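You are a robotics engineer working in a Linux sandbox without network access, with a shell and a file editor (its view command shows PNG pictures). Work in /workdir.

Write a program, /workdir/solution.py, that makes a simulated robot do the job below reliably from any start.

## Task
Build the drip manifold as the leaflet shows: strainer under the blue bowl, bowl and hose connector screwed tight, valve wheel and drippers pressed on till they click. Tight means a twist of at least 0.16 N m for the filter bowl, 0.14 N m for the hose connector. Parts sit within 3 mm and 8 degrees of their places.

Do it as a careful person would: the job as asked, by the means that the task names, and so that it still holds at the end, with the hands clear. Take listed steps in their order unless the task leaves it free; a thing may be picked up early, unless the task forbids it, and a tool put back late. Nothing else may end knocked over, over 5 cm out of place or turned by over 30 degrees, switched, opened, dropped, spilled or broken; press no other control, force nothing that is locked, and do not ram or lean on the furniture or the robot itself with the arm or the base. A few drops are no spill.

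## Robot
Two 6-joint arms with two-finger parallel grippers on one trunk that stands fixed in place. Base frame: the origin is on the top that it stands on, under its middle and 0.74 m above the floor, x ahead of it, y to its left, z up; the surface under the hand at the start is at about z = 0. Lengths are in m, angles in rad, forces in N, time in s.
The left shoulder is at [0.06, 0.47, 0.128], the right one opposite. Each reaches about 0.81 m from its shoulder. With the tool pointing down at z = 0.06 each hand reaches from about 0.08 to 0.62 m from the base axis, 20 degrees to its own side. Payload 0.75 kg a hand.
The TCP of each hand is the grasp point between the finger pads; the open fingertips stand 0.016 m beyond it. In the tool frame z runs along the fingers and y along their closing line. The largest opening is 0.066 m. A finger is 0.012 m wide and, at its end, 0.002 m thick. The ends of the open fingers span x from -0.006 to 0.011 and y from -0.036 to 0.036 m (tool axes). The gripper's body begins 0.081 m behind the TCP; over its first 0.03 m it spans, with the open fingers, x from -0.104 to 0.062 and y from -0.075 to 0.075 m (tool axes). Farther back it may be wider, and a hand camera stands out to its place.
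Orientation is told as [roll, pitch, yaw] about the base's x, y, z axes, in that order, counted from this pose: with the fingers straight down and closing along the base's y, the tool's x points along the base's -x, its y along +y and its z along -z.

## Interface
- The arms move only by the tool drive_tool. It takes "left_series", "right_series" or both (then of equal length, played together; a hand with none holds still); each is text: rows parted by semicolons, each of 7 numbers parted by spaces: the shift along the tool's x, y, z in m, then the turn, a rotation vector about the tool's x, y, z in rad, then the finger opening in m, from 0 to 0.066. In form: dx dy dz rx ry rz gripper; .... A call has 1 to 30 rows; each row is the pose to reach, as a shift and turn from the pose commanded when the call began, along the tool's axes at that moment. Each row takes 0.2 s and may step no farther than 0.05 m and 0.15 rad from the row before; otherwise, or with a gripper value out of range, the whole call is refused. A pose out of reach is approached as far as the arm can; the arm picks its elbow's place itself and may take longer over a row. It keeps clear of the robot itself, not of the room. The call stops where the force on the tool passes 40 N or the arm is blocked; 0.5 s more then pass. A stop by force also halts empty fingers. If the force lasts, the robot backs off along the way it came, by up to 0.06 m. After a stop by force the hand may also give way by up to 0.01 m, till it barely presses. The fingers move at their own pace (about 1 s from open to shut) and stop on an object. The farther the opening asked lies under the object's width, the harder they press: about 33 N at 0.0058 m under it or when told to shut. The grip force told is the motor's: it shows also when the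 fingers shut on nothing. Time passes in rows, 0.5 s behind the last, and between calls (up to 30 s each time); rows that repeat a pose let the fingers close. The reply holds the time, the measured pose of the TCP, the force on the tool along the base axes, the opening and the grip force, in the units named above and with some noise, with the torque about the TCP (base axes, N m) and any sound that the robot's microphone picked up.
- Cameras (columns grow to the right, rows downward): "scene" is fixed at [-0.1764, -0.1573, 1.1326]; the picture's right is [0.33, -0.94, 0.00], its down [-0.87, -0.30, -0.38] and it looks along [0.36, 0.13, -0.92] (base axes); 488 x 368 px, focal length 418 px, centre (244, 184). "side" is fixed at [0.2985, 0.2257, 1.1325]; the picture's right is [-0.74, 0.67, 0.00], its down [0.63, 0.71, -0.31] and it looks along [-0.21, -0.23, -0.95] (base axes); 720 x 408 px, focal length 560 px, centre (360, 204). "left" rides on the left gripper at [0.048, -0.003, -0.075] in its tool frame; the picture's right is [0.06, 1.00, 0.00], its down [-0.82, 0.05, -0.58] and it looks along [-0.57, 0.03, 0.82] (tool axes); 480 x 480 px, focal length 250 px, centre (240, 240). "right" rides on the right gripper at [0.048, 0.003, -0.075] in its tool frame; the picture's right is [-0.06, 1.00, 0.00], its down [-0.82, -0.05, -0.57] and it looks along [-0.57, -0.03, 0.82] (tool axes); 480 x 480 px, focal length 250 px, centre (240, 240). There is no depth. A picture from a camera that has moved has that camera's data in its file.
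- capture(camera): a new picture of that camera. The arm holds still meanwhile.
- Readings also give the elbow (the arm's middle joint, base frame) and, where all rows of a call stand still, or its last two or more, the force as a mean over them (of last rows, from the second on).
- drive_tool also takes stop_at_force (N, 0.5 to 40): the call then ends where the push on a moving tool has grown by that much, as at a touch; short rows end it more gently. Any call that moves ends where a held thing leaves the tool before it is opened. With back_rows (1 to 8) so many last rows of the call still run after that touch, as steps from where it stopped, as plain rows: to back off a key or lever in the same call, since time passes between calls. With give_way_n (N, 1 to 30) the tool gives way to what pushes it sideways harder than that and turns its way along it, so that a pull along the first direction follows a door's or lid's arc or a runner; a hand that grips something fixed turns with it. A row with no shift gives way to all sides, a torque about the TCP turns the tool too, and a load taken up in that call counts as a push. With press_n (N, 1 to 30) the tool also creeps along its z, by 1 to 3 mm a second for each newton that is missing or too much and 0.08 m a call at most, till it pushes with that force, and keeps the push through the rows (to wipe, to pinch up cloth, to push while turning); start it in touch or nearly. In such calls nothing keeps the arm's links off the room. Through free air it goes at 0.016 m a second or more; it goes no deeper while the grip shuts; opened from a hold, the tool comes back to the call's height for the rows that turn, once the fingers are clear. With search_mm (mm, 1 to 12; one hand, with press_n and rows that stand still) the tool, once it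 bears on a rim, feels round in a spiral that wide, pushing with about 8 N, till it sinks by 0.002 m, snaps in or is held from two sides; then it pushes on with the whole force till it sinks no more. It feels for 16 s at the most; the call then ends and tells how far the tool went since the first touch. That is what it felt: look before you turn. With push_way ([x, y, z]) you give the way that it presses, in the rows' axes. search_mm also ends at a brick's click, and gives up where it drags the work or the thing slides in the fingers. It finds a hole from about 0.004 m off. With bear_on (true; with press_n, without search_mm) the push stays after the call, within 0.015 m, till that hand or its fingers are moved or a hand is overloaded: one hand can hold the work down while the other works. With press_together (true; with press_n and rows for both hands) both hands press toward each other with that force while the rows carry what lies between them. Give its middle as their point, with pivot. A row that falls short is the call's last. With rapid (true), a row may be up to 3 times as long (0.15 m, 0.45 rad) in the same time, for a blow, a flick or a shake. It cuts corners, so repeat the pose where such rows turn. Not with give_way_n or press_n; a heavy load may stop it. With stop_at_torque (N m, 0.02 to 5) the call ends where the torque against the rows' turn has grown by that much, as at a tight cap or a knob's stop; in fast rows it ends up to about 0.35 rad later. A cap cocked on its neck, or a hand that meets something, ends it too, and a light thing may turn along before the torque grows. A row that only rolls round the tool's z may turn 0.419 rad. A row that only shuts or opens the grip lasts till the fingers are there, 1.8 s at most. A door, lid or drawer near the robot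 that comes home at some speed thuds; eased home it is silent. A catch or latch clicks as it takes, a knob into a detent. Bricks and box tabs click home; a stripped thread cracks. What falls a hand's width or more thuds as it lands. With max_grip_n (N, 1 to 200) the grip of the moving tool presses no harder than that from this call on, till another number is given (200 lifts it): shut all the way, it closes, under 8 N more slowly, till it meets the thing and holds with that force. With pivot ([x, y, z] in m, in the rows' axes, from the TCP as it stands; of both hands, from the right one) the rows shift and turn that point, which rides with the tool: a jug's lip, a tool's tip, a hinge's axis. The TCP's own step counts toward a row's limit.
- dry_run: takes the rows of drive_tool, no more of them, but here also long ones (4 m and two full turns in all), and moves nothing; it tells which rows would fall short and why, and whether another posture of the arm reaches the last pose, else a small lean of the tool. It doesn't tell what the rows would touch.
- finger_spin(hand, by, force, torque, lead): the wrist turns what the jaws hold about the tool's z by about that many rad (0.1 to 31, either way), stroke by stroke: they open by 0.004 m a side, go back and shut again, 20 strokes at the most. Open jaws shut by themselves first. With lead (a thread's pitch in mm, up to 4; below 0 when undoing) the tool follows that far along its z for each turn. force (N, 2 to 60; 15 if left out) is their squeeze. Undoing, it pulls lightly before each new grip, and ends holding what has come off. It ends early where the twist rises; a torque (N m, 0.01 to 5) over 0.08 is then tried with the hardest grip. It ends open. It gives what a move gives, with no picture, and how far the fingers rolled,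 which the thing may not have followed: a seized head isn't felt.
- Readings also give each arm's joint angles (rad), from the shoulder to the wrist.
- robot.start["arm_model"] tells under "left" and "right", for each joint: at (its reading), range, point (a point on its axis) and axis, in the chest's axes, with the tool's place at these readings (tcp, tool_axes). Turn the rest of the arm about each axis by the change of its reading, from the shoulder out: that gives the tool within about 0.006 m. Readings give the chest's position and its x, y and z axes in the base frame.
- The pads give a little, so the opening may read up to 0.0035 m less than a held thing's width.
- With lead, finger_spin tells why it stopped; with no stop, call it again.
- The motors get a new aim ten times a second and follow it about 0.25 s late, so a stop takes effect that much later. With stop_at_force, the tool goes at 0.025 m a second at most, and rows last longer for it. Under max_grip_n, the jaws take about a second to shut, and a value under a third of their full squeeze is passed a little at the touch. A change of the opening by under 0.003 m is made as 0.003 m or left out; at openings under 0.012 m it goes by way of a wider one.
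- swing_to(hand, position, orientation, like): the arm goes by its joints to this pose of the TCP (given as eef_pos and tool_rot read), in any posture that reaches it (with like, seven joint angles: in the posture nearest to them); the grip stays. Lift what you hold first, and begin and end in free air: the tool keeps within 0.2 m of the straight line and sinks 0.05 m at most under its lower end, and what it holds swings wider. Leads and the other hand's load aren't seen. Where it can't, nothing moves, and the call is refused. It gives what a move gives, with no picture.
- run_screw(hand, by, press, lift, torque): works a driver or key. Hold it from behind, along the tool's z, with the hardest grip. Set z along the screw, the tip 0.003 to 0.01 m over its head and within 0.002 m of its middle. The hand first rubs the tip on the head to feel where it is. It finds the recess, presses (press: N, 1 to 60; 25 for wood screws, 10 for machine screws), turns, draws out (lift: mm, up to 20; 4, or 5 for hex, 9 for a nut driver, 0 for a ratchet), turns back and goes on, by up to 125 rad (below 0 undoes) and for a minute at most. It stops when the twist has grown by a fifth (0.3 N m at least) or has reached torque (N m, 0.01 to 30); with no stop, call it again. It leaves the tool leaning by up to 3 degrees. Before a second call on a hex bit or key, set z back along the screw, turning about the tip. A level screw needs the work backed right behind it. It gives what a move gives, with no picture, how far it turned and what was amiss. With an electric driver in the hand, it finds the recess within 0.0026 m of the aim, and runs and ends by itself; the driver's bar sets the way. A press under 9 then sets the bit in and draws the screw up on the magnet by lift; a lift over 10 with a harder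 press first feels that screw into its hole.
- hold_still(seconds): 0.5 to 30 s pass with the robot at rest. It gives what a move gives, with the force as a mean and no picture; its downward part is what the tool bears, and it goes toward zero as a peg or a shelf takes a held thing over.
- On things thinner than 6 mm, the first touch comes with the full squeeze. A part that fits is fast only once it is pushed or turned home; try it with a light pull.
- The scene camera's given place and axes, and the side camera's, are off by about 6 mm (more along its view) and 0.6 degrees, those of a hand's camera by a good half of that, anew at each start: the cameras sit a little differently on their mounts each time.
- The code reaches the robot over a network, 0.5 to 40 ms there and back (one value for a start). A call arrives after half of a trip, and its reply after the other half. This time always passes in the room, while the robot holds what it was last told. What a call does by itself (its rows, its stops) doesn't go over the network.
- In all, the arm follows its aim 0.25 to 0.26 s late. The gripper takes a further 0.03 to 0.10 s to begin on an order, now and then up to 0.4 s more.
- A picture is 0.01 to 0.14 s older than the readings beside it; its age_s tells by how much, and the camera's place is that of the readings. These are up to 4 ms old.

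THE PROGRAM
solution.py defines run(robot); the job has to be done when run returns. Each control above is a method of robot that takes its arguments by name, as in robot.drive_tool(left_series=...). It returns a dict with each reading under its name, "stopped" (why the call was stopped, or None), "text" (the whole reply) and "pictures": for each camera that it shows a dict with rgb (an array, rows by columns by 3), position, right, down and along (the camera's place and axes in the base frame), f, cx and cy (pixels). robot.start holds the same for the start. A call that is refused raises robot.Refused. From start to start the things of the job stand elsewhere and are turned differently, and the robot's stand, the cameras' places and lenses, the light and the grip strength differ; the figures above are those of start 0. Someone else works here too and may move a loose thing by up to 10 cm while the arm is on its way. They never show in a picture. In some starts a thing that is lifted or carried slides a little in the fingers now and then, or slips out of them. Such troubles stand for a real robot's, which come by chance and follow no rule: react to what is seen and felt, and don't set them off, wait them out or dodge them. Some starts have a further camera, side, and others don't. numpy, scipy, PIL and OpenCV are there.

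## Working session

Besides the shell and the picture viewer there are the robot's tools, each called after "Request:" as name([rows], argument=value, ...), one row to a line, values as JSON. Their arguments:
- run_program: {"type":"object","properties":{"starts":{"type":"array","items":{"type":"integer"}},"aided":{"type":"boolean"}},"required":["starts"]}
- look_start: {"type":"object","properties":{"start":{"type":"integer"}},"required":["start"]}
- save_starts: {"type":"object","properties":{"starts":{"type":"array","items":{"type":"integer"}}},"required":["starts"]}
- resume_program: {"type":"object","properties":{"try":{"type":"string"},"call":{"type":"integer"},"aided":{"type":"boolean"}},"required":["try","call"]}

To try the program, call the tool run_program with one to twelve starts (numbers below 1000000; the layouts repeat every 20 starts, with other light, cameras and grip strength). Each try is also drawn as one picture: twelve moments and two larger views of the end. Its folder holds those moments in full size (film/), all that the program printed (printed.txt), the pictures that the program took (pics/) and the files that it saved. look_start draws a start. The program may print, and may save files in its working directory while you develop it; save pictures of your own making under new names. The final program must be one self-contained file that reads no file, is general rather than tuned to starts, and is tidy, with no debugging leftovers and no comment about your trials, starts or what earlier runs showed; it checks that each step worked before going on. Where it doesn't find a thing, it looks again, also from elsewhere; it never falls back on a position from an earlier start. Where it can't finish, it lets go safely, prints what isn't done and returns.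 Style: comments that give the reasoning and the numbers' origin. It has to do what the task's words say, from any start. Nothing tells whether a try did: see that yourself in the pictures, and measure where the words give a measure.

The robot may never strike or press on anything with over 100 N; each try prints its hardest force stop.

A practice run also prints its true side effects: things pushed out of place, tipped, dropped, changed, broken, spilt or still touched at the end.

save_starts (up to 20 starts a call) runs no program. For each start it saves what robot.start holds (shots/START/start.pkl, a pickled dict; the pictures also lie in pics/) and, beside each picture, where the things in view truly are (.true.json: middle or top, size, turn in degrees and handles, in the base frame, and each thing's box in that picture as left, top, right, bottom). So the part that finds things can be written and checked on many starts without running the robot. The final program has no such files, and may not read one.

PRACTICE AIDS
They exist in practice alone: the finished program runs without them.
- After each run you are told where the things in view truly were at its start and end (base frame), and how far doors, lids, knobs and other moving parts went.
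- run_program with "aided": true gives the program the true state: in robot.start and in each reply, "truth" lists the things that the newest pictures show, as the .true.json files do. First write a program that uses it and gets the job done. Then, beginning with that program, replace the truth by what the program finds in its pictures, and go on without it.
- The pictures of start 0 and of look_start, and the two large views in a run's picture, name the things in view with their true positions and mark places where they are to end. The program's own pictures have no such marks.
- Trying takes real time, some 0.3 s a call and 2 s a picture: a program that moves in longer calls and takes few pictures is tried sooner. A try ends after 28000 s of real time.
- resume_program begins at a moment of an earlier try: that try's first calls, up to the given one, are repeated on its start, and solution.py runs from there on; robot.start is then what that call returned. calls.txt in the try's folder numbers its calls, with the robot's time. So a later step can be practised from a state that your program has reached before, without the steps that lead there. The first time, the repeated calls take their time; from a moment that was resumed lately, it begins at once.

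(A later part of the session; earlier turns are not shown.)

```bash
cd /workdir && cat src/30_arm.py src/35_clearance.py
```

```text
# ----------------------------------------------------------------------------------------------
# An arm: where its hand truly is, and how to bring it somewhere in spite of friction.
# ----------------------------------------------------------------------------------------------

class Setback(Exception):
    """A step has not worked; the job goes on from what is seen then."""


JOINTS = [0, 1, 3, 4, 5, 6]  # the readings list seven joints, of which the third is fixed

# Spread of what the readings don't know of an arm. The task gives "some millimetres and 2 to 6
# degrees"; comparing camera poses with readings shows most of that to be offsets of the joints.
ARM_ERRORS = np.r_[0.02, 0.02, 0.02, 0.04, 0.035, 0.03,  # joint offsets
                   0.004, 0.004, 0.004, 0.008, 0.008,  # shift and tilt of the foot
                   0.0004, 0.0004, 0.0004, 0.005, 0.005, 0.003,  # what is left of the camera's mount
                   0.03, 0.03, 0.03]  # sag of shoulder, elbow and wrist for each m of overhang
STIFFNESS = np.array([310, 310, 280, 130, 130, 130])  # N m / rad, from pressing on the bench
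PLAY = np.r_[[0.0004] * 3, [0.003] * 3]  # what that model leaves from one pose to the next


def eased(rows):
    """Shares of a way that start and end gently; the last is held for a row, to come to rest."""
    u = np.minimum(np.arange(1, rows + 2) / rows, 1)
    return u * u * (3 - 2 * u)


class Chain:
    """The arm's kinematics, as robot.start gives them."""

    def __init__(self, model, chest):
        self.zero = np.array(model["at"])[JOINTS]
        self.limits = np.array(model["range"])[JOINTS]
        self.points = placed(chest, np.array(model["point"])[JOINTS])
        self.axes = unit(np.array(model["axis"])[JOINTS] @ chest[:3, :3].T)
        self.tool = chest @ frame(model["tcp"], Rotation.from_matrix(np.transpose(model["tool_axes"])).as_matrix())
        self.shoulder = self.points[1]

    def forward(self, q):
        """The tool's pose, and a point on each joint's axis and that axis."""
        R, t = np.eye(3), np.zeros(3)
        points, axes = np.empty((6, 3)), np.empty((6, 3))
        for j in range(6):
            points[j], axes[j] = R @ self.points[j] + t, R @ self.axes[j]
            R = R @ turn(self.axes[j] * (q[j] - self.zero[j]))
            t = points[j] - R @ self.points[j]
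        return frame(t, R) @ self.tool, points, axes

    def jacobian(self, q):
        tool, points, axes = self.forward(q)
        return np.vstack([np.cross(axes, tool[:3, 3] - points).T, axes.T])


class Arm:
    def __init__(self, robot, side):
        self.robot, self.side = robot, side
        start = robot.start
        chest = frame(start["chest position"], Rotation.from_matrix(np.transpose(start["chest axes"])).as_matrix())
        self.chain = Chain(start["arm_model"][side], chest)
        self.errors = np.zeros(len(ARM_ERRORS))
        self.bias = np.zeros(6)  # what the last picture showed beyond the model
        self.mount = None  # the camera in the tool frame
        self.held = None
        self.opening = FULLY_OPEN
        self.read(start)
        # The arm is commanded in joint aims: aim = wanted reading + offset + friction * falling.
        # A joint at rest sits in the middle of its friction, with the upper arm sagging a little.
        self.falling = np.full(6, 0.5)
        self.aim = self.q + (0, -0.0115, -0.0065, 0, 0, 0)
        self.offset = self.aim - self.q - self.lead(self.q, self.falling)

    def read(self, reply):
        self.reply = reply
        self.width = reply[self.side + "_width"]
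        self.force = np.array(reply.get(self.side + "_mean force", reply[self.side + "_wrist_force"]))
        self.moment = np.array(reply[self.side + "_moment"])
        axes = Rotation.from_euler("xyz", reply[self.side + "_tool_rot"]).as_matrix() @ FINGERS_DOWN
        self.reading = frame(reply[self.side + "_eef_pos"], axes)
        # Angles are told in steps of 0.1 degree but the position to 0.1 mm, so all are combined.
        q = np.array(reply[self.side + "_joint angles"])[JOINTS]
        weight = np.array([8, 8, 8, 1, 1, 1])
        slope = np.vstack([weight[:, None] * self.chain.jacobian(q), np.eye(6)])
        gap = np.r_[weight * twist_to(self.chain.forward(q)[0], self.reading), np.zeros(6)]
        self.q = q + np.linalg.lstsq(slope, gap, rcond=None)[0]

    def modelled(self, q, errors=None):
        errors = self.errors if errors is None else errors
        tool, points, axes = self.chain.forward(q)
        overhang = -np.cross(axes, placed(tool, (0, 0, -0.11)) - points)[:, 2]
        true_q = q + errors[:6]
        true_q[[1, 2, 4]] += errors[17:] * overhang[[1, 2, 4]]
        foot = frame(self.chain.shoulder)
        foot = twisted(foot, np.r_[errors[6:11], 0]) @ inverse(foot)
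        return foot @ self.chain.forward(true_q)[0] @ twisted(np.eye(4), errors[11:17])

    def pose_at(self, q):
        return twisted(self.modelled(q), self.bias)

    @property
    def pose(self):
        return self.pose_at(self.q)

    def reach(self, position):
        return np.linalg.norm((position - self.chain.shoulder)[:2])

    def joints_for(self, pose, near=None):
        """The readings at which the hand truly has this pose, or None if it is out of reach."""
        if near is None:  # elbow up, facing the place, wrist turned the short way
            facing = heading(pose[:3, 3] - 0.2 * pose[:3, 2] - self.chain.shoulder)
            roll = wrapped(heading(pose[:3, 1]) - np.pi / 2 - facing)
            near = np.array([facing * self.chain.axes[0, 2], 0, 1.9, 0, 1.25, -roll * self.chain.axes[0, 2]])
        q = np.array(near)
        for _ in range(25):
            gap = twist_to(self.pose_at(q), pose)
            if np.abs(gap).max() < 2e-5:
                inside = (q > self.chain.limits[:, 0] + 0.06) & (q < self.chain.limits[:, 1] - 0.06)
                return q if inside.all() else None
            step = np.linalg.lstsq(self.chain.jacobian(q), gap, rcond=1e-3)[0]
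            q += step / max(1, np.abs(step).max() / 0.5)
        return None

    def lead(self, q, falling):
        """How much lower a joint's aim has to lie for it to slide toward smaller angles. These are
        the least widths of friction seen in slow sweeps; the shoulder's grows with its load."""
        reach = self.reach(placed(self.chain.forward(q)[0], (0, 0, -0.1)))
        return -falling * np.array([0.002, 0.004 + 0.06 * reach, 0.009, 0, 0.005, 0.003])

    def send(self, aims, **options):
        """One drive_tool call through these joint aims, with the present opening."""
        start = inverse(self.chain.forward(self.aim)[0])
        rows = []
        for aim in aims:
            step = start @ self.chain.forward(aim)[0]
            rows.append(" ".join(f"{v:.6f}" for v in (*step[:3, 3], *rotvec(step[:3, :3]), self.opening)))
        reply = self.robot.drive_tool(**{self.side + "_series": "; ".join(rows)}, **options)
        self.aim = np.array(aims[-1])
        self.read(reply)
        if "commanded pose is now the measured one" in reply["text"]:
            self.aim = self.q.copy()
        return reply

    def follow(self, path, push=None, **options):
        """Drives through joint angles, a row each.

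        Without a push the move is to touch nothing, and what it leaves undone goes into the offset, so
        that a joint that sticks is urged harder the next time. With a push (N, downward) each joint's
        aim lies beyond its place by just the torque that this takes, so that nothing pushes sideways."""
        last, aims = self.q, [self.aim]
        for q in path:
            moves = np.abs(q - last) > 0.001
            self.falling = np.where(moves, q < last, self.falling)
            last = np.where(moves, q, last)
            aim = q + self.offset + self.lead(q, self.falling) - (push or 0) * self.chain.jacobian(q)[2] / STIFFNESS
            rows = int(self.rows_between(aims[-1], aim)) + 1
            aims += list(np.linspace(aims[-1], aim, rows + 1)[1:])
        for first in range(1, len(aims), 30):
            reply = self.send(aims[first:first + 30], **options)
            if reply["stopped"] and "stop_at_torque" not in options:
                raise Setback(reply["stopped"])
            if reply["stopped"]:
                break
        if push is None:
            self.offset = self.aim - self.q - self.lead(self.q, self.falling)
        return reply

    def rows_between(self, start, end):
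        """A row may step 0.05 m and 0.15 rad; a tenth is kept in hand."""
        twist = twist_to(self.chain.forward(start)[0], self.chain.forward(end)[0])
        return max(np.linalg.norm(twist[:3]) / 0.045, np.linalg.norm(twist[3:]) / 0.135)

    def swing(self, start, end):
        """Rows from one set of joint angles to another, easing in and out."""
        marks = np.linspace(start, end, 5)
        rows = int(np.ceil(1.7 * sum(map(self.rows_between, marks, marks[1:])))) + 1
        return start + np.outer(eased(rows), end - start)

    def glide(self, pose, step=0.025, **options):
        """Drives along the straight line to a pose."""
        start, path = self.pose, [self.q]
        twist = twist_to(start, pose)
        for u in eased(int(1.5 * max(np.linalg.norm(twist[:3]) / step, np.linalg.norm(twist[3:]) / 0.1)) + 1):
            q = self.joints_for(twisted(start, u * twist), path[-1])
            path += [] if q is None else [q]  # at the end of the reach, the middle of a line may lie beyond it
        if q is None:
            raise Setback("the place is out of reach")
        return self.follow(path[1:], **options)

    def lowered(self, q, point, height):
        """The joint angles after the shoulder alone has brought a point of the hand to a height."""
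        q = q.copy()
        for _ in range(2):
            place = placed(self.pose_at(q), point)
            q[1] += (place[2] - height) / self.reach(place)
        return q

    def hover(self, pose, point, above, within=0.0005):
        """Brings the hand to where a turn of the shoulder alone lowers its point onto the pose.

        A joint breaks away by 3 to 7 mrad at the least, so the long links are left as soon as they are
        near and the last millimetre is made up by the wrist. Returns the sideways miss."""
        goal = placed(pose, point)
        wanted = self.joints_for(pose, self.q)
        if wanted is None:
            raise Setback("the place is out of reach")
        wanted = self.lowered(wanted, point, goal[2] + above)
        for attempt in range(12):
            landed = self.lowered(self.q, point, goal[2])
            miss = (goal - placed(self.pose_at(landed), point))[:2]
            step = wanted - self.q
            off = np.abs(step) > (0.004, max(0.4 * above, 0.0015) / self.reach(goal), 0.006, 0.015, 0.015, 0.02)
            if off.any() and attempt < 5:
                step[np.abs(step) < 0.002] = 0
                step[1] *= off[1] or step[1] > 0
            elif np.linalg.norm(miss) > within and attempt < 11:
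                tool, points, axes = self.chain.forward(landed)
                swing = np.cross(axes[3:5], placed(tool, point) - points[3:5])[:, :2].T
                step = np.r_[0, 0, 0, np.clip(np.linalg.solve(swing, miss), -0.02, 0.02), 0]
            else:
                return np.linalg.norm(miss)
            self.follow([self.q + step] * 2)

    def jaws(self, opening, **options):
        self.opening = opening
        return self.send([self.aim], **options)


# ----------------------------------------------------------------------------------------------
# Clearance. The robot does not keep clear of the room, so every way is checked beforehand, with
# the arm as a chain of balls (x, y, z, radius).
# ----------------------------------------------------------------------------------------------

# The hand in its tool frame (mm): rail, camera, the block opposite it, motor and wrist. The
# finger's y counts from its pad. Taken from the task's figures and from pictures of the hand.
HAND_BALLS = MM * np.array([(0, y, -97, 22) for y in (-56, -28, 0, 28, 56)] + [
    (50, 0, -82, 20), (25, 0, -110, 24), (-97, 0, -112, 28), (-62, 0, -122, 24),
    (0, 0, -135, 36), (0, 0, -170, 34), (0, 0, -210, 36)])
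FINGER_BALLS = MM * np.array([(-2, 2, 13.5, 2.5), (3.5, 2, 13.5, 2.5), (9, 2, 13.5, 2.5), (-3, 4, 4, 4), (7, 5, 4, 5),
                              (-7, 6, -10, 6), (8, 9, -10, 8), (-12, 9, -27, 8), (11, 15, -27, 10),
                              (-17, 12, -46, 11), (13, 19, -46, 14), (0, 15, -68, 18)])
LINK_RADIUS = 0.035
SIDE_LIMIT = 0.59  # the arms' feet end this far to either side


def stand_body(arms):
    """The robot's camera mast and the feet of its arms."""
    cones = lathe("black", [(0, 54), (50, 54), (50, 42), (112, 42)])
    cones += lathe("black", [(0, 30), (600, 30)], (0, 0, 100), unit(np.array([-0.35, 0, 1])))
    for arm in arms:
        foot = arm.chain.shoulder * (1, 1, 0) / MM
        cones += lathe("black", [(0, 104), (12, 104), (12, 68), (80, 68), (80, 48), (160, 48)], foot)
    body = Body("stand", cones)
    body.pose = np.eye(4)
    return body


def placed_balls(pose, balls):
    return np.c_[placed(pose, balls[:, :3]), balls[:, 3]]


def hand_balls(opening):
    """The rest of the hand, with 5 mm for the doubt about its shape, and then the fingers."""
    finger = FINGER_BALLS + (0, opening / 2, 0, 0)
    return np.vstack([HAND_BALLS + (0, 0, 0, 0.005), finger, finger * (1, -1, 1, 1)])


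def link_balls(arm, q):
    """Five balls of the upper arm, from above its foot to its bend, and six of the forearm."""
    _, joints, axes = arm.chain.forward(q)
    bend = joints[1] + turn(-0.2 * axes[1]) @ (joints[2] - joints[1])
    points = np.vstack([np.linspace(joints[1], bend, 9)[4:], np.linspace(joints[2], joints[4], 7)[:-1]])
    return np.c_[points, np.full(len(points), LINK_RADIUS)]


def part_balls(part, pose):
    """Balls round the rims of a part."""
    angle = np.arange(8) * np.pi / 4
    rims = [(part.radius - 0.003) * np.c_[np.cos(angle), np.sin(angle), 0 * angle] + z * UP
            for z in (0.003, part.body_height - 0.003)]
    points = placed(pose, np.vstack([*rims, (part.height - 0.003) * UP]))
    return np.c_[points, np.full(len(points), 0.003)]


def gap_to_solids(balls, cones, boxes):
    """The least distance of the balls from the solids and the bench; below zero where they cut in."""
    def outside(*beyond):
        beyond = np.stack(beyond)
        return np.linalg.norm(np.maximum(beyond, 0), axis=0) + np.minimum(beyond.max(0), 0)

    offset = balls[:, None, :3] - cones[:, :3]
    z = (offset * cones[:, 3:6]).sum(2)
    r = np.sqrt(np.maximum((offset ** 2).sum(2) - z ** 2, 0))
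    gaps = [balls[:, 2], outside(r - cones[:, [7, 9]].max(1), cones[:, 6] - z, z - cones[:, 8]).min(1, initial=1)]
    gaps += [outside(*(np.abs((balls[:, :3] - middle) @ R) - half).T) for R, middle, half, _, _ in boxes]
    return (np.min(gaps, 0) - balls[:, 3]).min()


def gap_between(some, others):
    return (np.linalg.norm(some[:, None, :3] - others[:, :3], axis=2) - some[:, 3:] - others[:, 3]).min()


class Clearance:
    """The least gap between an arm, with what it carries, and all else that is known. With an opening
    it is for a plan: the hand is taken as empty, and the other arm will have made way."""

    def __init__(self, world, arm, but=(), opening=None):
        self.arm = arm
        bodies = world.bodies(but=[arm.held, world.other(arm).held if opening else None, *but])
        self.cones, boxes = solids(bodies)
        # The leaflet's place, and the other arm's, are known to 20 mm.
        self.boxes = [(R, middle, half + 0.02 * (bodies[i] is world.leaflet), stuff, i)
                      for R, middle, half, stuff, i in boxes]
        # An elbow swings out behind its foot when the hand works close by. At the manifold's far end it
        # has to; on the board's side it is kept in, since the bench may end at a wall there.
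        self.boxes.append((np.eye(3), np.sign(world.board.position[1]) * (SIDE_LIMIT + 1) * np.eye(3)[1], np.ones(3), 0, 0))
        self.hand, self.others = hand_balls(opening or max(arm.opening, arm.width)), None
        if opening is None:
            other = world.other(arm)
            self.others = np.vstack([placed_balls(other.pose, hand_balls(FULLY_OPEN)), link_balls(other, other.q)])
            if arm.held:
                self.hand = np.vstack([self.hand, part_balls(arm.held, arm.held.in_hand)])

    def of_balls(self, balls):
        gap = gap_to_solids(balls, self.cones, self.boxes)
        return gap if self.others is None else min(gap, gap_between(balls, self.others) - 0.02)

    def of_hand(self, pose):
        return self.of_balls(placed_balls(pose, self.hand))

    def __call__(self, q):
        hand, links = placed_balls(self.arm.pose_at(q), self.hand), link_balls(self.arm, q)
        return min(self.of_balls(np.vstack([hand, links])), gap_between(hand, links[:5]))
```

```bash
cd /workdir && cat src/40_world.py
```

```text
# ----------------------------------------------------------------------------------------------
# What is known of the bench. One Kalman filter holds both arms' errors and the places of the
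# manifold and the board; each hand picture that shows one of the two improves all of them.
# ----------------------------------------------------------------------------------------------

class World:
    ROUGH = np.array([0.015, 0.015, 0.05])  # x, y and yaw of a thing found by its colours

    def __init__(self, robot):
        self.robot = robot
        self.arms = [Arm(robot, "left"), Arm(robot, "right")]
        self.manifold, self.board = self.fixtures = manifold_body(), board_body()
        self.leaflet, self.stand = leaflet_body(), stand_body(self.arms)
        self.parts = parts_in_order()
        self.scores = {}  # how well each large thing was seen when it was found
        self.wide_views = []
        # Square root of the covariance: the arms' errors, then x, y and yaw of each fixture.
        self.spread = np.diag(np.r_[ARM_ERRORS, ARM_ERRORS, self.ROUGH, self.ROUGH])
        for arm in self.arms:
            self.find_mount(arm, robot.start["pictures"][arm.side])

    def find_mount(self, arm, picture):
        """The camera sits some mm off its given place; the fingers' outline in its picture tells where."""
        view = View(picture)
        view.pose = inverse(arm.reading) @ view.pose
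        spread = np.diag([0.0035, 0.003, 0.005, 0.004, 0.003, 0.004])
        fit = Fit(view, [view], spread, lambda: finger_outline(view, np.eye(4), arm.width), tries=3)
        arm.mount = view.pose
        return fit.matches()[1]

    def bodies(self, but=()):
        for arm in self.arms:
            if arm.held:
                arm.held.pose = arm.pose @ arm.held.in_hand
        for part in self.parts:
            if part.on_manifold is not None:
                part.pose = self.manifold.pose @ part.on_manifold
        return [body for body in (*self.fixtures, self.leaflet, self.stand, *self.parts)
                if body.pose is not None and body not in but]

    def ground(self, position):
        """The height of the bench, board or slab at a place."""
        flat = solids([body for body in self.fixtures if body.pose is not None])[1]
        return 1 - cast(np.r_[position[:2], 1], -UP[None], np.zeros((0, 12)), flat)[0][0]

    # ------------------------------------------------------------------ the large things

    def find_large(self, view, bodies):
        for body in bodies:
            score, pose = find_large(view, body)
            if score > max(self.scores.get(body, 0), 0.55):  # chance patterns score up to 0.55
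                self.scores[body], body.pose = score, pose

    def loosen(self, fixture, doubt):
        """Allows for a fixture having moved by about so much."""
        first = 2 * len(ARM_ERRORS) + 3 * self.fixtures.index(fixture)
        extra = np.zeros(len(self.spread))
        extra[first:first + 3] = doubt * self.ROUGH / self.ROUGH[0]
        self.spread = np.linalg.cholesky(self.spread @ self.spread.T + np.diag(extra ** 2 + 1e-14))

    def fixed_views(self):
        cameras = [name for name in ("scene", "side") if name in self.robot.start["pictures"]]
        return [View(self.robot.capture(camera=name)["pictures"][name]) for name in cameras]

    def hand_view(self, arm):
        view = View(self.robot.capture(camera=arm.side)["pictures"][arm.side])
        tool = arm.modelled(arm.q)
        view.pose = tool @ arm.mount
        view.hide_fingers(tool, arm.width)
        return view

    def look(self, arm):
        """Takes a hand picture and corrects the arm by it; view.located tells whether that worked.
        A fixture that is not where it was is looked for anew."""
        view = self.hand_view(arm)
        astray = self.register(arm, view)
        if astray:
            before = [fixture.pose for fixture in self.fixtures], self.spread
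            for fixture in astray:
                self.loosen(fixture, 0.015)
            if self.register(arm, view):
                for fixture in astray:
                    self.scores[fixture] = 0
                self.find_large(view, astray)
                if self.register(arm, view) and not view.located:
                    (self.manifold.pose, self.board.pose), self.spread = before
        return view

    def register(self, arm, view):
        """Fits the fixtures' outlines to a hand picture; returns those that are plainly elsewhere."""
        tool = arm.modelled(arm.q)
        view.pose = tool @ arm.mount
        n = len(ARM_ERRORS)
        own = self.arms.index(arm) * n + np.arange(n)
        # Twists of manifold, board and camera for each unknown of the filter and of this pose's play.
        effect = np.zeros((18, len(self.spread) + 6))
        effect[[0, 1, 5, 6, 7, 11], 2 * n + np.arange(6)] = 1
        for i, nudge in zip(own, 1e-5 * np.eye(n)):
            effect[12:, i] = twist_to(view.pose, arm.modelled(arm.q, arm.errors + nudge) @ arm.mount) / 1e-5
        effect[12:, -6:] = np.eye(6)
        effect[12:15, -3:] = np.cross(np.eye(3), view.pose[:3, 3] - tool[:3, 3]).T
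        spread = np.c_[effect[:, :-6] @ self.spread, effect[:, -6:] * PLAY]

        def predict():
            if arm.held:
                arm.held.pose = view.pose @ inverse(arm.mount) @ arm.held.in_hand
            return outline(view, self.fixtures, others)

        others = self.bodies(but=self.fixtures)
        fit = view.fit = Fit(view, [*self.fixtures, view], spread, predict)
        astray = [fixture for i, fixture in enumerate(self.fixtures)
                  if (fit.edges.owner == i).sum() > 80 and fit.matches(i)[1] < 0.4]
        count, share = fit.matches()
        view.located = count >= 30 and share > 0.5
        if view.located:
            change = self.spread @ fit.values[:-6]
            for i, each in enumerate(self.arms):
                each.errors = each.errors + change[i * n:(i + 1) * n]
            self.spread = self.spread @ np.linalg.cholesky(fit.covariance[:-6, :-6])
            arm.bias = twist_to(arm.modelled(arm.q), view.pose @ inverse(arm.mount))
        else:
            fit.undo()
            arm.bias = np.zeros(6)
        return astray

    # ------------------------------------------------------------------ the parts

    def fit_part(self, view, part, spread):
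        """Fits a part's outline; the fit is kept only if most of its edges and its colour are there."""
        others = self.bodies(but=[part])
        fit = Fit(view, [part], spread, lambda: outline(view, [part], others, 0.0012))
        count, share = fit.matches()
        fit.accepted = count >= 12 and share > 0.5 and (colour_share(view, part, others) or 0) > 0.45
        if not fit.accepted:
            fit.undo()
        return fit

    def see_resting(self, view, part, doubt=0.004):
        """A standing part can only have shifted; a lying one may also have turned and dipped."""
        spread = np.eye(6)[:, :3] * (doubt, doubt, 0.0004)
        if abs(part.axis[2]) < 0.8:
            lever, across = -part.axis * part.body_height / 2, unit(np.cross(UP, part.axis))
            spread = np.c_[spread, 0.2 * np.r_[np.cross(UP, lever), UP], 0.1 * np.r_[np.cross(across, lever), across]]
        return self.fit_part(view, part, spread)

    def see_held(self, view, arm, doubt=1.0):
        """Between the pads a part can slide and swing, but hardly shift or lean toward one of them."""
        part, tool = arm.held, arm.pose
        self.bodies()
        x, y, z = tool[:3, :3].T
        lever = part.position - placed(tool, PINCH)
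        spread = np.c_[np.r_[x, 0 * x] * 0.002 * doubt, np.r_[y, 0 * y] * 0.0005, np.r_[z, 0 * z] * 0.002 * doubt,
                       np.r_[np.cross(y, lever), y] * 0.04 * doubt, np.r_[np.cross(x, lever), x] * 0.015]
        fit = self.fit_part(view, part, spread)
        part.in_hand = inverse(tool) @ part.pose
        return fit

    def see_seated(self, view, part):
        """On its seat a part may stand higher or lower, and a little aslant."""
        self.bodies()
        fit = self.fit_part(view, part, np.eye(6)[:, :5] * (0.0007, 0.0007, 0.003, 0.03, 0.03))
        part.on_manifold = inverse(self.manifold.pose) @ part.pose
        return fit

    def find_part(self, view, part):
        """Looks for a part all over a picture; part.pose stays None if it is not there."""
        part.pose, found = None, []
        for blob in blobs(view, part, self.bodies()):
            poses = resting_poses(view, part, *blob)
            standing = [entry for entry in poses if entry[1][2, 2] > 0.9]
            for cover, pose in standing + [entry for entry in poses[:3] if entry is not standing[0]]:
                part.pose = frame(pose[:3, 3] + (self.ground(pose[:3, 3]) - blob[2]) * UP, pose[:3, :3])
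                if cover > 0.4 and self.on_bench(part.position):
                    fit = self.see_resting(view, part)
                    count, share = fit.matches()
                    # Parts stand unless they have fallen, which settles close calls.
                    found.append((cover + share * fit.accepted + 0.15 * (part.axis[2] > 0.9), part.pose))
        part.pose = max(found, key=lambda entry: entry[0])[1] if found else None

    def review_parts(self, view):
        """Checks on the loose parts that a picture should show, and looks for all that are missing."""
        loose = [part for part in self.parts if part.state == "loose"]
        for part in loose:
            if part.pose is not None and np.linalg.norm(part.position - view.pose[:3, 3]) < 0.35:
                if not self.see_resting(view, part).accepted:
                    share = colour_share(view, part, self.bodies(but=[part]))
                    if share is not None and share < 0.25:
                        part.pose = None
        for part in loose:
            if part.pose is None:
                self.find_part(view, part)

    def on_bench(self, position):
        return -0.25 < position[0] < 0.6 and abs(position[1]) < SIDE_LIMIT

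    def bare_bench(self, position, radius):
        """Whether wide pictures have shown the bench's own colour, or a known thing, all round a place."""
        angle = np.arange(12) * np.pi / 6
        points = position * (1, 1, 0) + radius * np.c_[np.cos(angle), np.sin(angle), 0 * angle]
        bare = np.zeros(len(points), bool)
        for view, mask in self.wide_views:
            seen = view.shows(points)
            u, v = view.pixels(points[seen]).round().astype(int).T
            bare[seen] |= mask[v, u]
        things = solids([*self.fixtures, self.stand])
        return all(gap_to_solids(np.r_[point + 0.02 * UP, 0.0199][None], *things) < 0 for point in points[~bare])

    def other(self, arm):
        return self.arms[1 - self.arms.index(arm)]
```

```bash
cd /workdir && cat src/45_plans.py
```

```text
# ----------------------------------------------------------------------------------------------
# Plans: which hand takes a part, how, where it puts it, and by which way it goes there.
# ----------------------------------------------------------------------------------------------

YAWS = np.arange(24) * np.pi / 12
LEANS = (0, 0.15, -0.15, 0.3, -0.3, 0.45, -0.45, 0.6, -0.6, 0.7, -0.7, -0.8)
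MOST_SLANT = dict(stand=0.3, screw=0, press=0.3)  # with which a part can still be fitted
FAR = 0.61  # from the shoulder; an upright hand reaches 0.58 m, a leaning one a little farther
STRETCHED = 0.6  # least bend of the elbow


def standing(part):
    return part.axis[2] > 0.8


def slant(in_hand):
    """The angle between the fingers and the axis of what they hold."""
    return np.arccos(np.clip(-in_hand[2, 2], -1, 1))


def approach_opening(part):
    return min(FULLY_OPEN, part.grip_width + 0.022)


def raised(arm, q, height):
    """Joint angles for the hand straight above or, at the end of its reach, lifted by the shoulder."""
    pose = arm.pose_at(q)
    if pose[2, 3] >= height:
        return q
    above = arm.joints_for(shifted(pose, (height - pose[2, 3]) * UP), q)
    return above if above is not None and above[2] > STRETCHED else arm.lowered(q, (0, 0, 0), height)


class Planner:
    def __init__(self, world):
        self.world = world

    def route(self, arm, goal):
        """The legs of the lowest way up, across and down that keeps 20 mm clear, but for near its ends."""
        gap = Clearance(self.world, arm)
        ends = [(arm.pose_at(q)[:3, 3], gap(q) - 0.002) for q in (arm.q, goal)]

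        def shortfall(q):
            place = arm.pose_at(q)[:3, 3]
            return min(0.02, *(room + 0.15 * np.linalg.norm(place - end) for end, room in ends)) - gap(q)

        found = []
        for aside in ([], [arm.joints_for(self.parking(arm))]):
            for height in (0, 0.1, 0.13, 0.16, 0.2, 0.25, 0.31):
                stops = [arm.q, raised(arm, arm.q, height), *aside, raised(arm, goal, height), goal]
                legs = [arm.swing(a, b) for a, b in zip(stops, stops[1:]) if a is not b]
                found.append((max(map(shortfall, np.vstack(legs))), legs))
                if found[-1][0] <= 0:
                    return legs
        worst, legs = min(found, key=lambda entry: entry[0])
        if worst > 0.01:
            raise Setback("there is no clear way")
        return legs

    def parking(self, arm):
        """Where a hand waits: on its own side, and higher than the leaflet's top."""
        side = np.sign(arm.chain.shoulder[1])
        return frame((0.28, 0.36 * side, 0.3), tool_axes(-0.6 * side))

    def lookout(self, arm):
        """From here a hand sees its own half of the work, and the middle."""
        side = np.sign(arm.chain.shoulder[1])
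        return frame((0.16, 0.25 * side, 0.29), tool_axes(-1.55 * side, 0.4))

    def choose(self, arm, options, gap, limit=np.inf):
        """The best of some (awkwardness, pose) as (cost, pose), or None. A pose is judged 15 mm above
        its place, where the ground no longer counts; every mm of room less than that costs as much as
        a lean of 4 degrees."""
        best = None
        for cost, pose in sorted(options, key=lambda entry: entry[0]):
            if cost >= limit:
                break
            low = shifted(pose, 0.015 * UP)
            room = min(gap.of_hand(low), gap.of_hand(pose) + 0.013, gap.of_hand(shifted(pose, 0.05 * UP)))
            q = arm.joints_for(low) if room > 0.002 and cost + 150 * (0.015 - room) < limit else None
            if q is not None and q[2] > STRETCHED and gap(q) > 0.002:
                cost += 150 * max(0.015 - min(room, gap(q)), 0) + 2 * max(1 - q[2], 0)
                if cost < limit:
                    limit, _ = best = cost, pose
        return best

    def askew(self, arm, pose):
        """A hand is handiest with its camera looking away from the shoulder."""
        return 0.2 * abs(wrapped(heading(pose[:3, 1]) - np.pi / 2 - heading(pose[:3, 3] - arm.chain.shoulder)))

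    def grip_pose(self, part, axes, ground):
        """The pads on the part's grip, or as near as leaves 3.5 mm under the fingertips' corners."""
        pose = frame(placed(part.pose, part.grip_height * UP) - axes @ PINCH, axes)
        return shifted(pose, max(ground + 0.0035 - placed(pose, FINGER[2:4])[:, 2].min(), 0) * UP)

    def grip(self, arm, part, most_lean=1.0, limit=np.inf):
        """How to take a part, with the fingers as nearly along its axis as can be."""
        yaws = YAWS if abs(part.axis[2]) > 0.8 else heading(part.axis) + np.array([0, np.pi])
        ground = self.world.ground(placed(part.pose, part.grip_height * UP))
        poses = [self.grip_pose(part, tool_axes(yaw, lean), ground)
                 for yaw in yaws for lean in LEANS if abs(lean) <= most_lean]
        options = [(self.askew(arm, pose) + 2 * slant(inverse(pose) @ part.pose), pose) for pose in poses]
        return self.choose(arm, options, Clearance(self.world, arm, [part], approach_opening(part)), limit)

    def placing(self, arm, part, in_hand, pose, limit=np.inf):
        """How to hold the hand so that a part has this pose, turned any way about the upright."""
        poses = [twisted(pose, np.r_[0, 0, 0, yaw * UP]) @ inverse(in_hand) for yaw in YAWS]
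        gap = Clearance(self.world, arm, [part], part.grip_width + 0.014)
        return self.choose(arm, [(self.askew(arm, pose), pose) for pose in poses], gap, limit)

    def seat(self, part):
        return self.world.manifold.pose @ frame(part.seat)

    def fitters(self, part):
        """The arms that can work upright above a part's seat, the nearer first."""
        above = placed(self.seat(part), (part.grip_height + 0.03) * UP)
        near, far = sorted(self.world.arms, key=lambda arm: arm.reach(above))
        q = far.joints_for(frame(above, tool_axes(heading(above - far.chain.shoulder))))
        return [near, far] if q is not None and q[2] > STRETCHED + 0.25 else [near]

    def fitting_grip(self, part, limit):
        """The best (cost, arm, pose) that takes a standing part so that it can be fitted, or None."""
        best = None
        for arm in self.fitters(part):
            if arm.reach(part.position) < FAR:
                grip = self.grip(arm, part, MOST_SLANT[part.fit], limit)
                if grip:
                    limit, _, _ = best = grip[0], arm, grip[1]
        return best

    def fetch(self, part):
        """The arm that takes a loose part next, and its pose."""
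        best = self.fitting_grip(part, 2.5) if standing(part) else None
        if best is None:
            grips = [(grip[0] + arm.reach(part.position), arm, grip[1])
                     for arm in self.world.arms for grip in [self.grip(arm, part)] if grip]
            if not grips:
                raise Setback("no hand can get at it")
            best = min(grips, key=lambda entry: entry[0])
        return best[1:]

    def spots(self, arm, part):
        """Free places on the bench or the board as (cost, position), the handiest first."""
        world, fitters = self.world, self.fitters(part)
        things = solids(world.bodies(but=[part, world.board]))
        hand, found = arm.pose[:2, 3], []
        for spot in np.mgrid[0.0:0.45:0.015, -0.4:0.41:0.015, 0:1].reshape(3, -1).T:
            reach = max(arm.reach(spot), min(each.reach(spot) for each in fitters))
            beyond_board = (np.abs(placed(inverse(world.board.pose), spot)) - world.board.boxes[0][1])[:2].max()
            if 0.28 < reach < FAR and abs(beyond_board) > part.radius + 0.006 and arm.reach(spot) > 0.2:
                spot = spot + (beyond_board < 0) * BOARD_TOP * MM * UP
                room = gap_to_solids(np.r_[spot + 0.07 * UP, 0][None], *things)
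                free = gap_to_solids(np.r_[spot + 0.035 * UP, 0][None], *things) > 0.0349
                if free and (beyond_board < 0 or world.bare_bench(spot, 0.04)):
                    cost = 6 * max(reach - 0.52, 0) + 15 * (0.07 - room) + np.linalg.norm(spot[:2] - hand)
                    found.append((cost, spot))
        return sorted(found, key=lambda entry: entry[0])

    def relay(self, arm, part, in_hand):
        """Where to stand a part so that it can be taken and fitted, as its pose and the hand's. One
        that is held upside down is laid on its side instead."""
        rest = np.eye(4)
        if slant(in_hand) > 2:
            rest = frame(part.radius * UP, turn(np.pi / 2 * unit(np.cross(in_hand[2, :3], UP))))
        spots, part, best, limit = self.spots(arm, part), copy.copy(part), None, 6.0
        for cost, spot in spots[:60]:
            part.pose = shifted(rest, spot)
            put = self.placing(arm, part, in_hand, part.pose, limit - cost)
            take = put and (self.fitting_grip(part, min(limit - cost - put[0], 2)) if standing(part) else (0,))
            if take:
                limit, best = cost + put[0] + take[0] - 0.1, (part.pose[:3, 3], put[1])
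        if best is None:
            raise Setback("there is no free place to put it down")
        return best
```

```bash
cd /workdir && cat src/50_job.py; cat exp/e7.py; cat exp/dbg.py
```

```text
# ----------------------------------------------------------------------------------------------
# The job. Each part goes from loose to held, started and home; after a setback the hands draw
# back, and the next step is chosen by the state that the part is then found in.
# ----------------------------------------------------------------------------------------------

class Job:
    def __init__(self, robot):
        self.world = World(robot)
        self.plan = Planner(self.world)

    # ------------------------------------------------------------------ moving

    def go(self, arm, pose, above=0.0):
        goal = arm.joints_for(pose)
        if goal is None:
            raise Setback("the place is out of reach")
        for leg in self.plan.route(arm, raised(arm, goal, pose[2, 3] + above)):
            arm.follow(leg)

    def park(self, arm):
        parking = self.plan.parking(arm)
        if np.linalg.norm(arm.pose[:3, 3] - parking[:3, 3]) > 0.04:
            self.go(arm, parking)

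    def travel(self, arm, pose, above=0.0):
        self.park(self.world.other(arm))
        self.go(arm, pose, above)

    def rise(self, arm, by):
        arm.glide(arm.pose_at(raised(arm, arm.q, arm.pose[2, 3] + by)))

    # ------------------------------------------------------------------ looking round

    def survey(self):
        world = self.world
        large = [*world.fixtures, world.leaflet]
        fixed = world.fixed_views()
        for view in fixed:
            world.find_large(view, large)
        if world.board.pose is None or world.manifold.pose is None:
            raise Setback("the manifold or the board is not to be seen")
        for arm in world.arms:
            self.rise(arm, max(0.31 - arm.pose[2, 3], 0.01))
        views = []
        for arm in sorted(world.arms, key=lambda arm: -arm.reach(world.board.position)):
            self.travel(arm, self.plan.lookout(arm))
            view = world.hand_view(arm)
            world.find_large(view, [body for body in world.fixtures if world.scores[body] < 0.7])
            views.append(world.look(arm))
        world.wide_views = [(view, shows_stuff(view, "bench")) for view in fixed + views]
        for view in views[::-1]:
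            world.review_parts(view)

    def search(self, part):
        world = self.world
        for arm in sorted(world.arms, key=lambda arm: arm.reach(world.board.position)):
            self.travel(arm, self.plan.lookout(arm))
            world.review_parts(world.look(arm))
            if part.pose is not None:
                return
        for view in world.fixed_views():
            world.review_parts(view)
        if part.pose is None:
            raise Setback("it is not to be seen")

    # ------------------------------------------------------------------ taking and leaving

    def sight(self, arm, part):
        world = self.world
        view = world.look(arm)
        if part.state == "started":
            seen = world.see_seated(view, part).accepted
        else:
            seen = world.see_resting(view, part).accepted
        if not seen:
            part.state, part.pose, part.on_manifold = "loose", None, None
            world.review_parts(view)
            raise Setback("it is not where it was")
        return view

    def take(self, arm, part, pose):
        """Comes down over a part, looking from two heights, and grips it."""
        in_hand = inverse(pose) @ part.pose
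        arm.opening = approach_opening(part)
        self.travel(arm, pose, part.height - part.grip_height + 0.035)
        self.sight(arm, part)
        arm.glide(shifted(part.pose @ inverse(in_hand), 0.005 * UP))
        self.sight(arm, part)
        pose = part.pose @ inverse(in_hand)
        arm.hover(pose, PINCH, 0.004, 0.001)
        arm.follow([arm.lowered(arm.q, PINCH, placed(pose, PINCH)[2])] * 2)
        self.grip(arm, part)

    def grip(self, arm, part):
        arm.jaws(0, max_grip_n=12 if part.fit == "stand" else 200)
        if not self.holds(arm, part):
            arm.jaws(approach_opening(part))
            raise Setback("the fingers have not got it")
        self.world.bodies()
        part.in_hand = inverse(arm.pose) @ part.pose
        part.in_hand[1, 3] = 0  # the pads have brought it to their middle
        arm.held, part.on_manifold = part, None
        if part.state == "loose":
            part.state = "held"

    def holds(self, arm, part):
        return -0.005 < arm.width - part.grip_width < 0.004

    def release(self, arm):
        part = arm.held
        self.world.bodies()
        if part.state == "held":
            part.state = "loose"
        else:
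            part.on_manifold = inverse(self.world.manifold.pose) @ part.pose
        arm.held = None
        arm.jaws(part.grip_width + 0.014)

    def see_held(self, arm):
        view = self.world.look(arm)
        if not (self.world.see_held(view, arm).accepted or self.world.see_held(view, arm, 3).accepted):
            raise Setback("it does not sit in the fingers as it did")
        return view

    def upright_at(self, arm, position):
        """The pose, nearest to the present one, in which the held part stands upright at a position."""
        part = arm.held
        self.world.bodies()
        return frame(position, turn(np.cross(part.axis, UP)) @ part.pose[:3, :3]) @ inverse(part.in_hand)

    def put_down(self, arm, part):
        position, pose = self.plan.relay(arm, part, part.in_hand)
        self.travel(arm, pose, 0.03)
        self.see_held(arm)
        pose = self.upright_at(arm, position)
        arm.glide(shifted(pose, 0.003 * UP))
        arm.glide(shifted(arm.pose, (pose[2, 3] - arm.pose[2, 3] - 0.001) * UP), push=3)
        self.release(arm)
        part.pose = frame(np.r_[part.position[:2], position[2]])
        self.rise(arm, part.height - part.grip_height + 0.03)
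        self.sight(arm, part)

    # ------------------------------------------------------------------ fitting

    def proud(self, part):
        """How far a part stands above its place."""
        self.world.bodies()
        return part.position[2] - part.seat[2]

    def lower(self, arm, part, push):
        arm.glide(shifted(arm.pose, -self.proud(part) * UP), 0.003, push=push)

    def start(self, arm, part, pose):
        """Sets a held part onto its seat."""
        depth = part.rim - part.seat[2]
        self.travel(arm, pose, depth + 0.02)
        for attempt in range(5):
            self.see_held(arm)
            foot = part.in_hand[:3, 3]
            pose = self.upright_at(arm, placed(self.plan.seat(part), (depth - 0.001) * UP))
            landed = arm.lowered(arm.q, foot, part.rim - 0.001)
            miss = np.linalg.norm((placed(arm.pose_at(landed), foot) - placed(pose, foot))[:2])
            if attempt and miss < 0.0006 or attempt == 4:
                break
            arm.hover(pose, foot, 0.005, 0.0004)
        arm.follow(arm.swing(arm.q, arm.lowered(arm.q, foot, part.rim - 0.003)), push=0)
        part.state = "started"

    def fasten(self, arm, part):
        getattr(self, part.fit)(arm, part)
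        part.state = "home"
        self.release(arm)
        self.rise(arm, part.height - part.grip_height + 0.03)
        self.world.loosen(self.world.manifold, 0.002)
        self.world.see_seated(self.world.look(arm), part)

    def stand(self, arm, part):
        self.lower(arm, part, 3)

    # ------------------------------------------------------------------ the order of things

    def advance(self, part):
        """The one step that brings a part nearer to its place."""
        holder = next((arm for arm in self.world.arms if arm.held is part), None)
        if part.pose is None:
            self.search(part)
        elif part.state == "loose":
            arm, pose = self.plan.fetch(part)
            self.take(arm, part, pose)
            self.rise(arm, 0.03)
        elif part.state == "held":
            fits = holder in self.plan.fitters(part) and slant(part.in_hand) < MOST_SLANT[part.fit] + 0.08
            best = fits and self.plan.placing(holder, part, part.in_hand, self.plan.seat(part))
            if best:
                self.start(holder, part, best[1])
            else:
                self.put_down(holder, part)
        else:
            self.fasten(holder, part)

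    def build(self):
        self.survey()
        world = self.world
        supplier = min(world.arms, key=lambda arm: arm.reach(world.board.position))
        drippers = sorted(world.parts[4:], key=lambda part: 0 if part.pose is None else -supplier.reach(part.position))
        for part in world.parts[:4] + drippers:
            while part.state != "home":
                self.advance(part)
def x_press(self, arm, part):
    for push in (3, 6, 10, 14, 18, 22, 26, 30):
        arm.glide(shifted(arm.pose, -0.001*UP), push=push)
        if 'click' in arm.reply['text']: break
    self.see_held(arm)
def x_screw(self, arm, part):
    arm.glide(shifted(arm.pose, -0.003*UP), push=4); arm.glide(shifted(arm.pose, -0.001*UP), push=5); self.see_held(arm)
    half = 1.5 if part.colour == 'blue' else 0.6
    centre = frame(self.plan.seat(part)[:3,3]); home = arm.pose; ang = 0; total = 0
    def at(a, z): 
        T = centre @ frame(axes=turn(-a*UP)) @ inverse(centre) @ home; T[2,3] = z; return T
    for stroke in range(30):
        while ang < half-0.01:
            ang += 0.3; total += 0.3
            arm.glide(at(ang, arm.pose[2,3]-0.0002), push=4)
            if abs(arm.moment[2]) > 0.3 or 'crack' in arm.reply['text']: say('total', total); self.see_held(arm); return
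        say('total', total); self.see_held(arm)
        self.release(arm); ang = -half
        arm.glide(at(ang, part.position[2]+part.grip_height+PINCH[2])); self.grip(arm, part)
Job.press = x_press; Job.screw = x_screw
def run(robot): debug_run(robot, lambda r: Job(r).build())


# ======== experiment helpers
import pickle, time, traceback
np.set_printoptions(suppress=True, linewidth=200, precision=1)
class Logged:
    def __init__(s, r):
        s._r = r; s.start = r.start; s.Refused = r.Refused; s.log = [('start', {}, r.start)]; s.truth = r.start.get('truth')
    def __getattr__(s, n):
        def f(**kw):
            o = getattr(s._r, n)(**kw); s.log.append((n, kw, o))
            if o.get('truth'): s.truth = o['truth']
            e = extra(o)
            if e and n != 'capture': say('   !!', e)
            return o
        return f
    def save(s): pickle.dump(s.log, open('log.pkl', 'wb'))
LOG = []; ROB = [None]
def say(*a):
    r = ROB[0]; LOG.append(f"{len(r.log)-1 if r else 0:4d} " + ' '.join(str(x) for x in a))
NPIC = [0]
def draw(view, fits, name, k=2):
    im = cv2.resize(((view.rgb / 255.) ** .7 * 255).astype(np.uint8), None, fx=k, fy=k, interpolation=cv2.INTER_CUBIC)
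    m = cv2.resize(view.hidden, None, fx=k, fy=k, interpolation=cv2.INTER_NEAREST)
    cv2.drawContours(im, cv2.findContours(m, cv2.RETR_LIST, cv2.CHAIN_APPROX_SIMPLE)[0], -1, (255, 255, 0), 1)
    for f in fits:
        for p, g in zip(view.pixels(f.edges.points), f.good):
            cv2.circle(im, tuple(((p + 0.5) * k * 16 - 8).astype(int)), 16, (0, 255, 0) if g else (255, 0, 0), -1, cv2.LINE_AA, 4)
    cv2.imwrite(f'{name}.jpg', im[..., ::-1])
def tell(name):
    r = ROB[0]
    return [(t['centre'], t['tilt'], t['yaw'], t['foot_top_z']) for t in (r.truth or []) if t['name'] == name]
def extra(o):
    return ' | '.join(l for l in o['text'].split('\n') if l and not l.startswith(('left_', 'right_', 'clock', 'chest', 'left joints', 'right joints', 'stops so far')))
def inhand(T):
    return f'foot {T[:3, 3] * 1000} axis {np.degrees(T[:2, 2])}'
def hook(cls, name, after=None, before=None):
    if not hasattr(cls, name): return
    old = getattr(cls, name)
    def new(self, *a, **k):
        if before: before(self, *a, **k)
        r = old(self, *a, **k)
        if after: after(self, r, *a, **k)
        return r
    setattr(cls, name, new)
W = [None]
def onman(p):
    return inverse(W[0].manifold.pose @ frame(p.seat)) @ p.pose
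def install_hooks():
    def looked(w, v, arm):
        W[0] = w; v.tag = f'd{len(ROB[0].log)-1:04d}'; v.fits = [v.fit]; draw(v, v.fits, v.tag)
        say(f' look {arm.side[0]} loc={int(v.located)}', [(v.fit.matches(i)[0], round(float(v.fit.matches(i)[1]), 2)) for i in (0, 1)], 'bias', arm.bias[:3] * 1000, 'man', w.manifold.position[:2] * 1000, f'{np.degrees(heading(w.manifold.pose[:3,0])):.1f}', f"t={arm.reply['clock']:.0f}")
    hook(World, 'look', looked)
    def fitted(kind):
        def f(w, fit, view, p, *a):
            if isinstance(p, Arm): p = p.held
            if DEPTH[0]: return
            if hasattr(view, 'tag'): view.fits.append(fit); draw(view, view.fits, view.tag)
            c, s = fit.matches()
            say(f'  {kind} {p.colour} ok={int(fit.accepted)} {c} {s:.2f}', inhand(p.in_hand) + ' | seat ' + inhand(onman(p)) if kind == 'held' else inhand(onman(p)) if kind == 'seated' else inhand(p.pose), tell(p.name) if ROB[0].truth and kind != 'resting' else '')
        return f
    hook(World, 'see_held', fitted('held')); hook(World, 'see_seated', fitted('seated')); hook(World, 'see_resting', fitted('resting'))
    DEPTH = [0]
    def down(*a, **k): DEPTH[0] += 1
    def found(w, r, view, p): DEPTH[0] -= 1; say('  find', p.colour, None if p.pose is None else f'{inhand(p.pose)} up {p.axis[2]:.2f}')
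    hook(World, 'find_part', found, down)
    def reviewed(w, r, view): DEPTH[0] -= 1
    hook(World, 'review_parts', reviewed, down)
    hook(Job, 'advance', None, lambda j, p: say(f'== {p.name} {p.state}'))
    hook(Arm, 'hover', lambda a, r, *x: say(f'  hover {r*1000:.2f}'))
    hook(Arm, 'jaws', lambda a, r, o, **k: say(f"  jaws {o*1000:.0f} -> {a.width*1000:.1f} {r[a.side+'_gripper_force']}"))
    def followed(a, r, path, push=None, **k):
        if push is not None:
            s = ''
            if a.held: a.held.pose = a.pose @ a.held.in_hand; s = inhand(onman(a.held)) if a.held.state != 'held' or np.linalg.norm(onman(a.held)[:2, 3]) < 0.02 else inhand(a.held.pose)
            say(f'  push {push:.0f} {s} F {a.force} M {a.moment*100} roll {a.q[5]:.3f} lag {(a.aim-a.q)[5]*1000:.0f} w {a.width*1000:.1f}')
    hook(Arm, 'follow', followed)
    hook(Job, 'go', lambda j, r, a, pose, above=0: say(f'  go {a.side[0]} {a.pose[:3,3]*1000} yaw {np.degrees(heading(a.pose[:3,1]))-90:.0f} lean {np.degrees(np.arcsin(a.pose[2,0])):.0f}'))
def debug_run(robot, body):
    r = ROB[0] = Logged(robot); install_hooks(); t0 = time.time()
    try: body(r)
    except Exception: say(traceback.format_exc()); print(traceback.format_exc()[-600:])
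    finally:
        r.save(); open('log.txt', 'w').write('\n'.join(LOG) + '\n'); print('calls', len(r.log), 'real', round(time.time() - t0))
```

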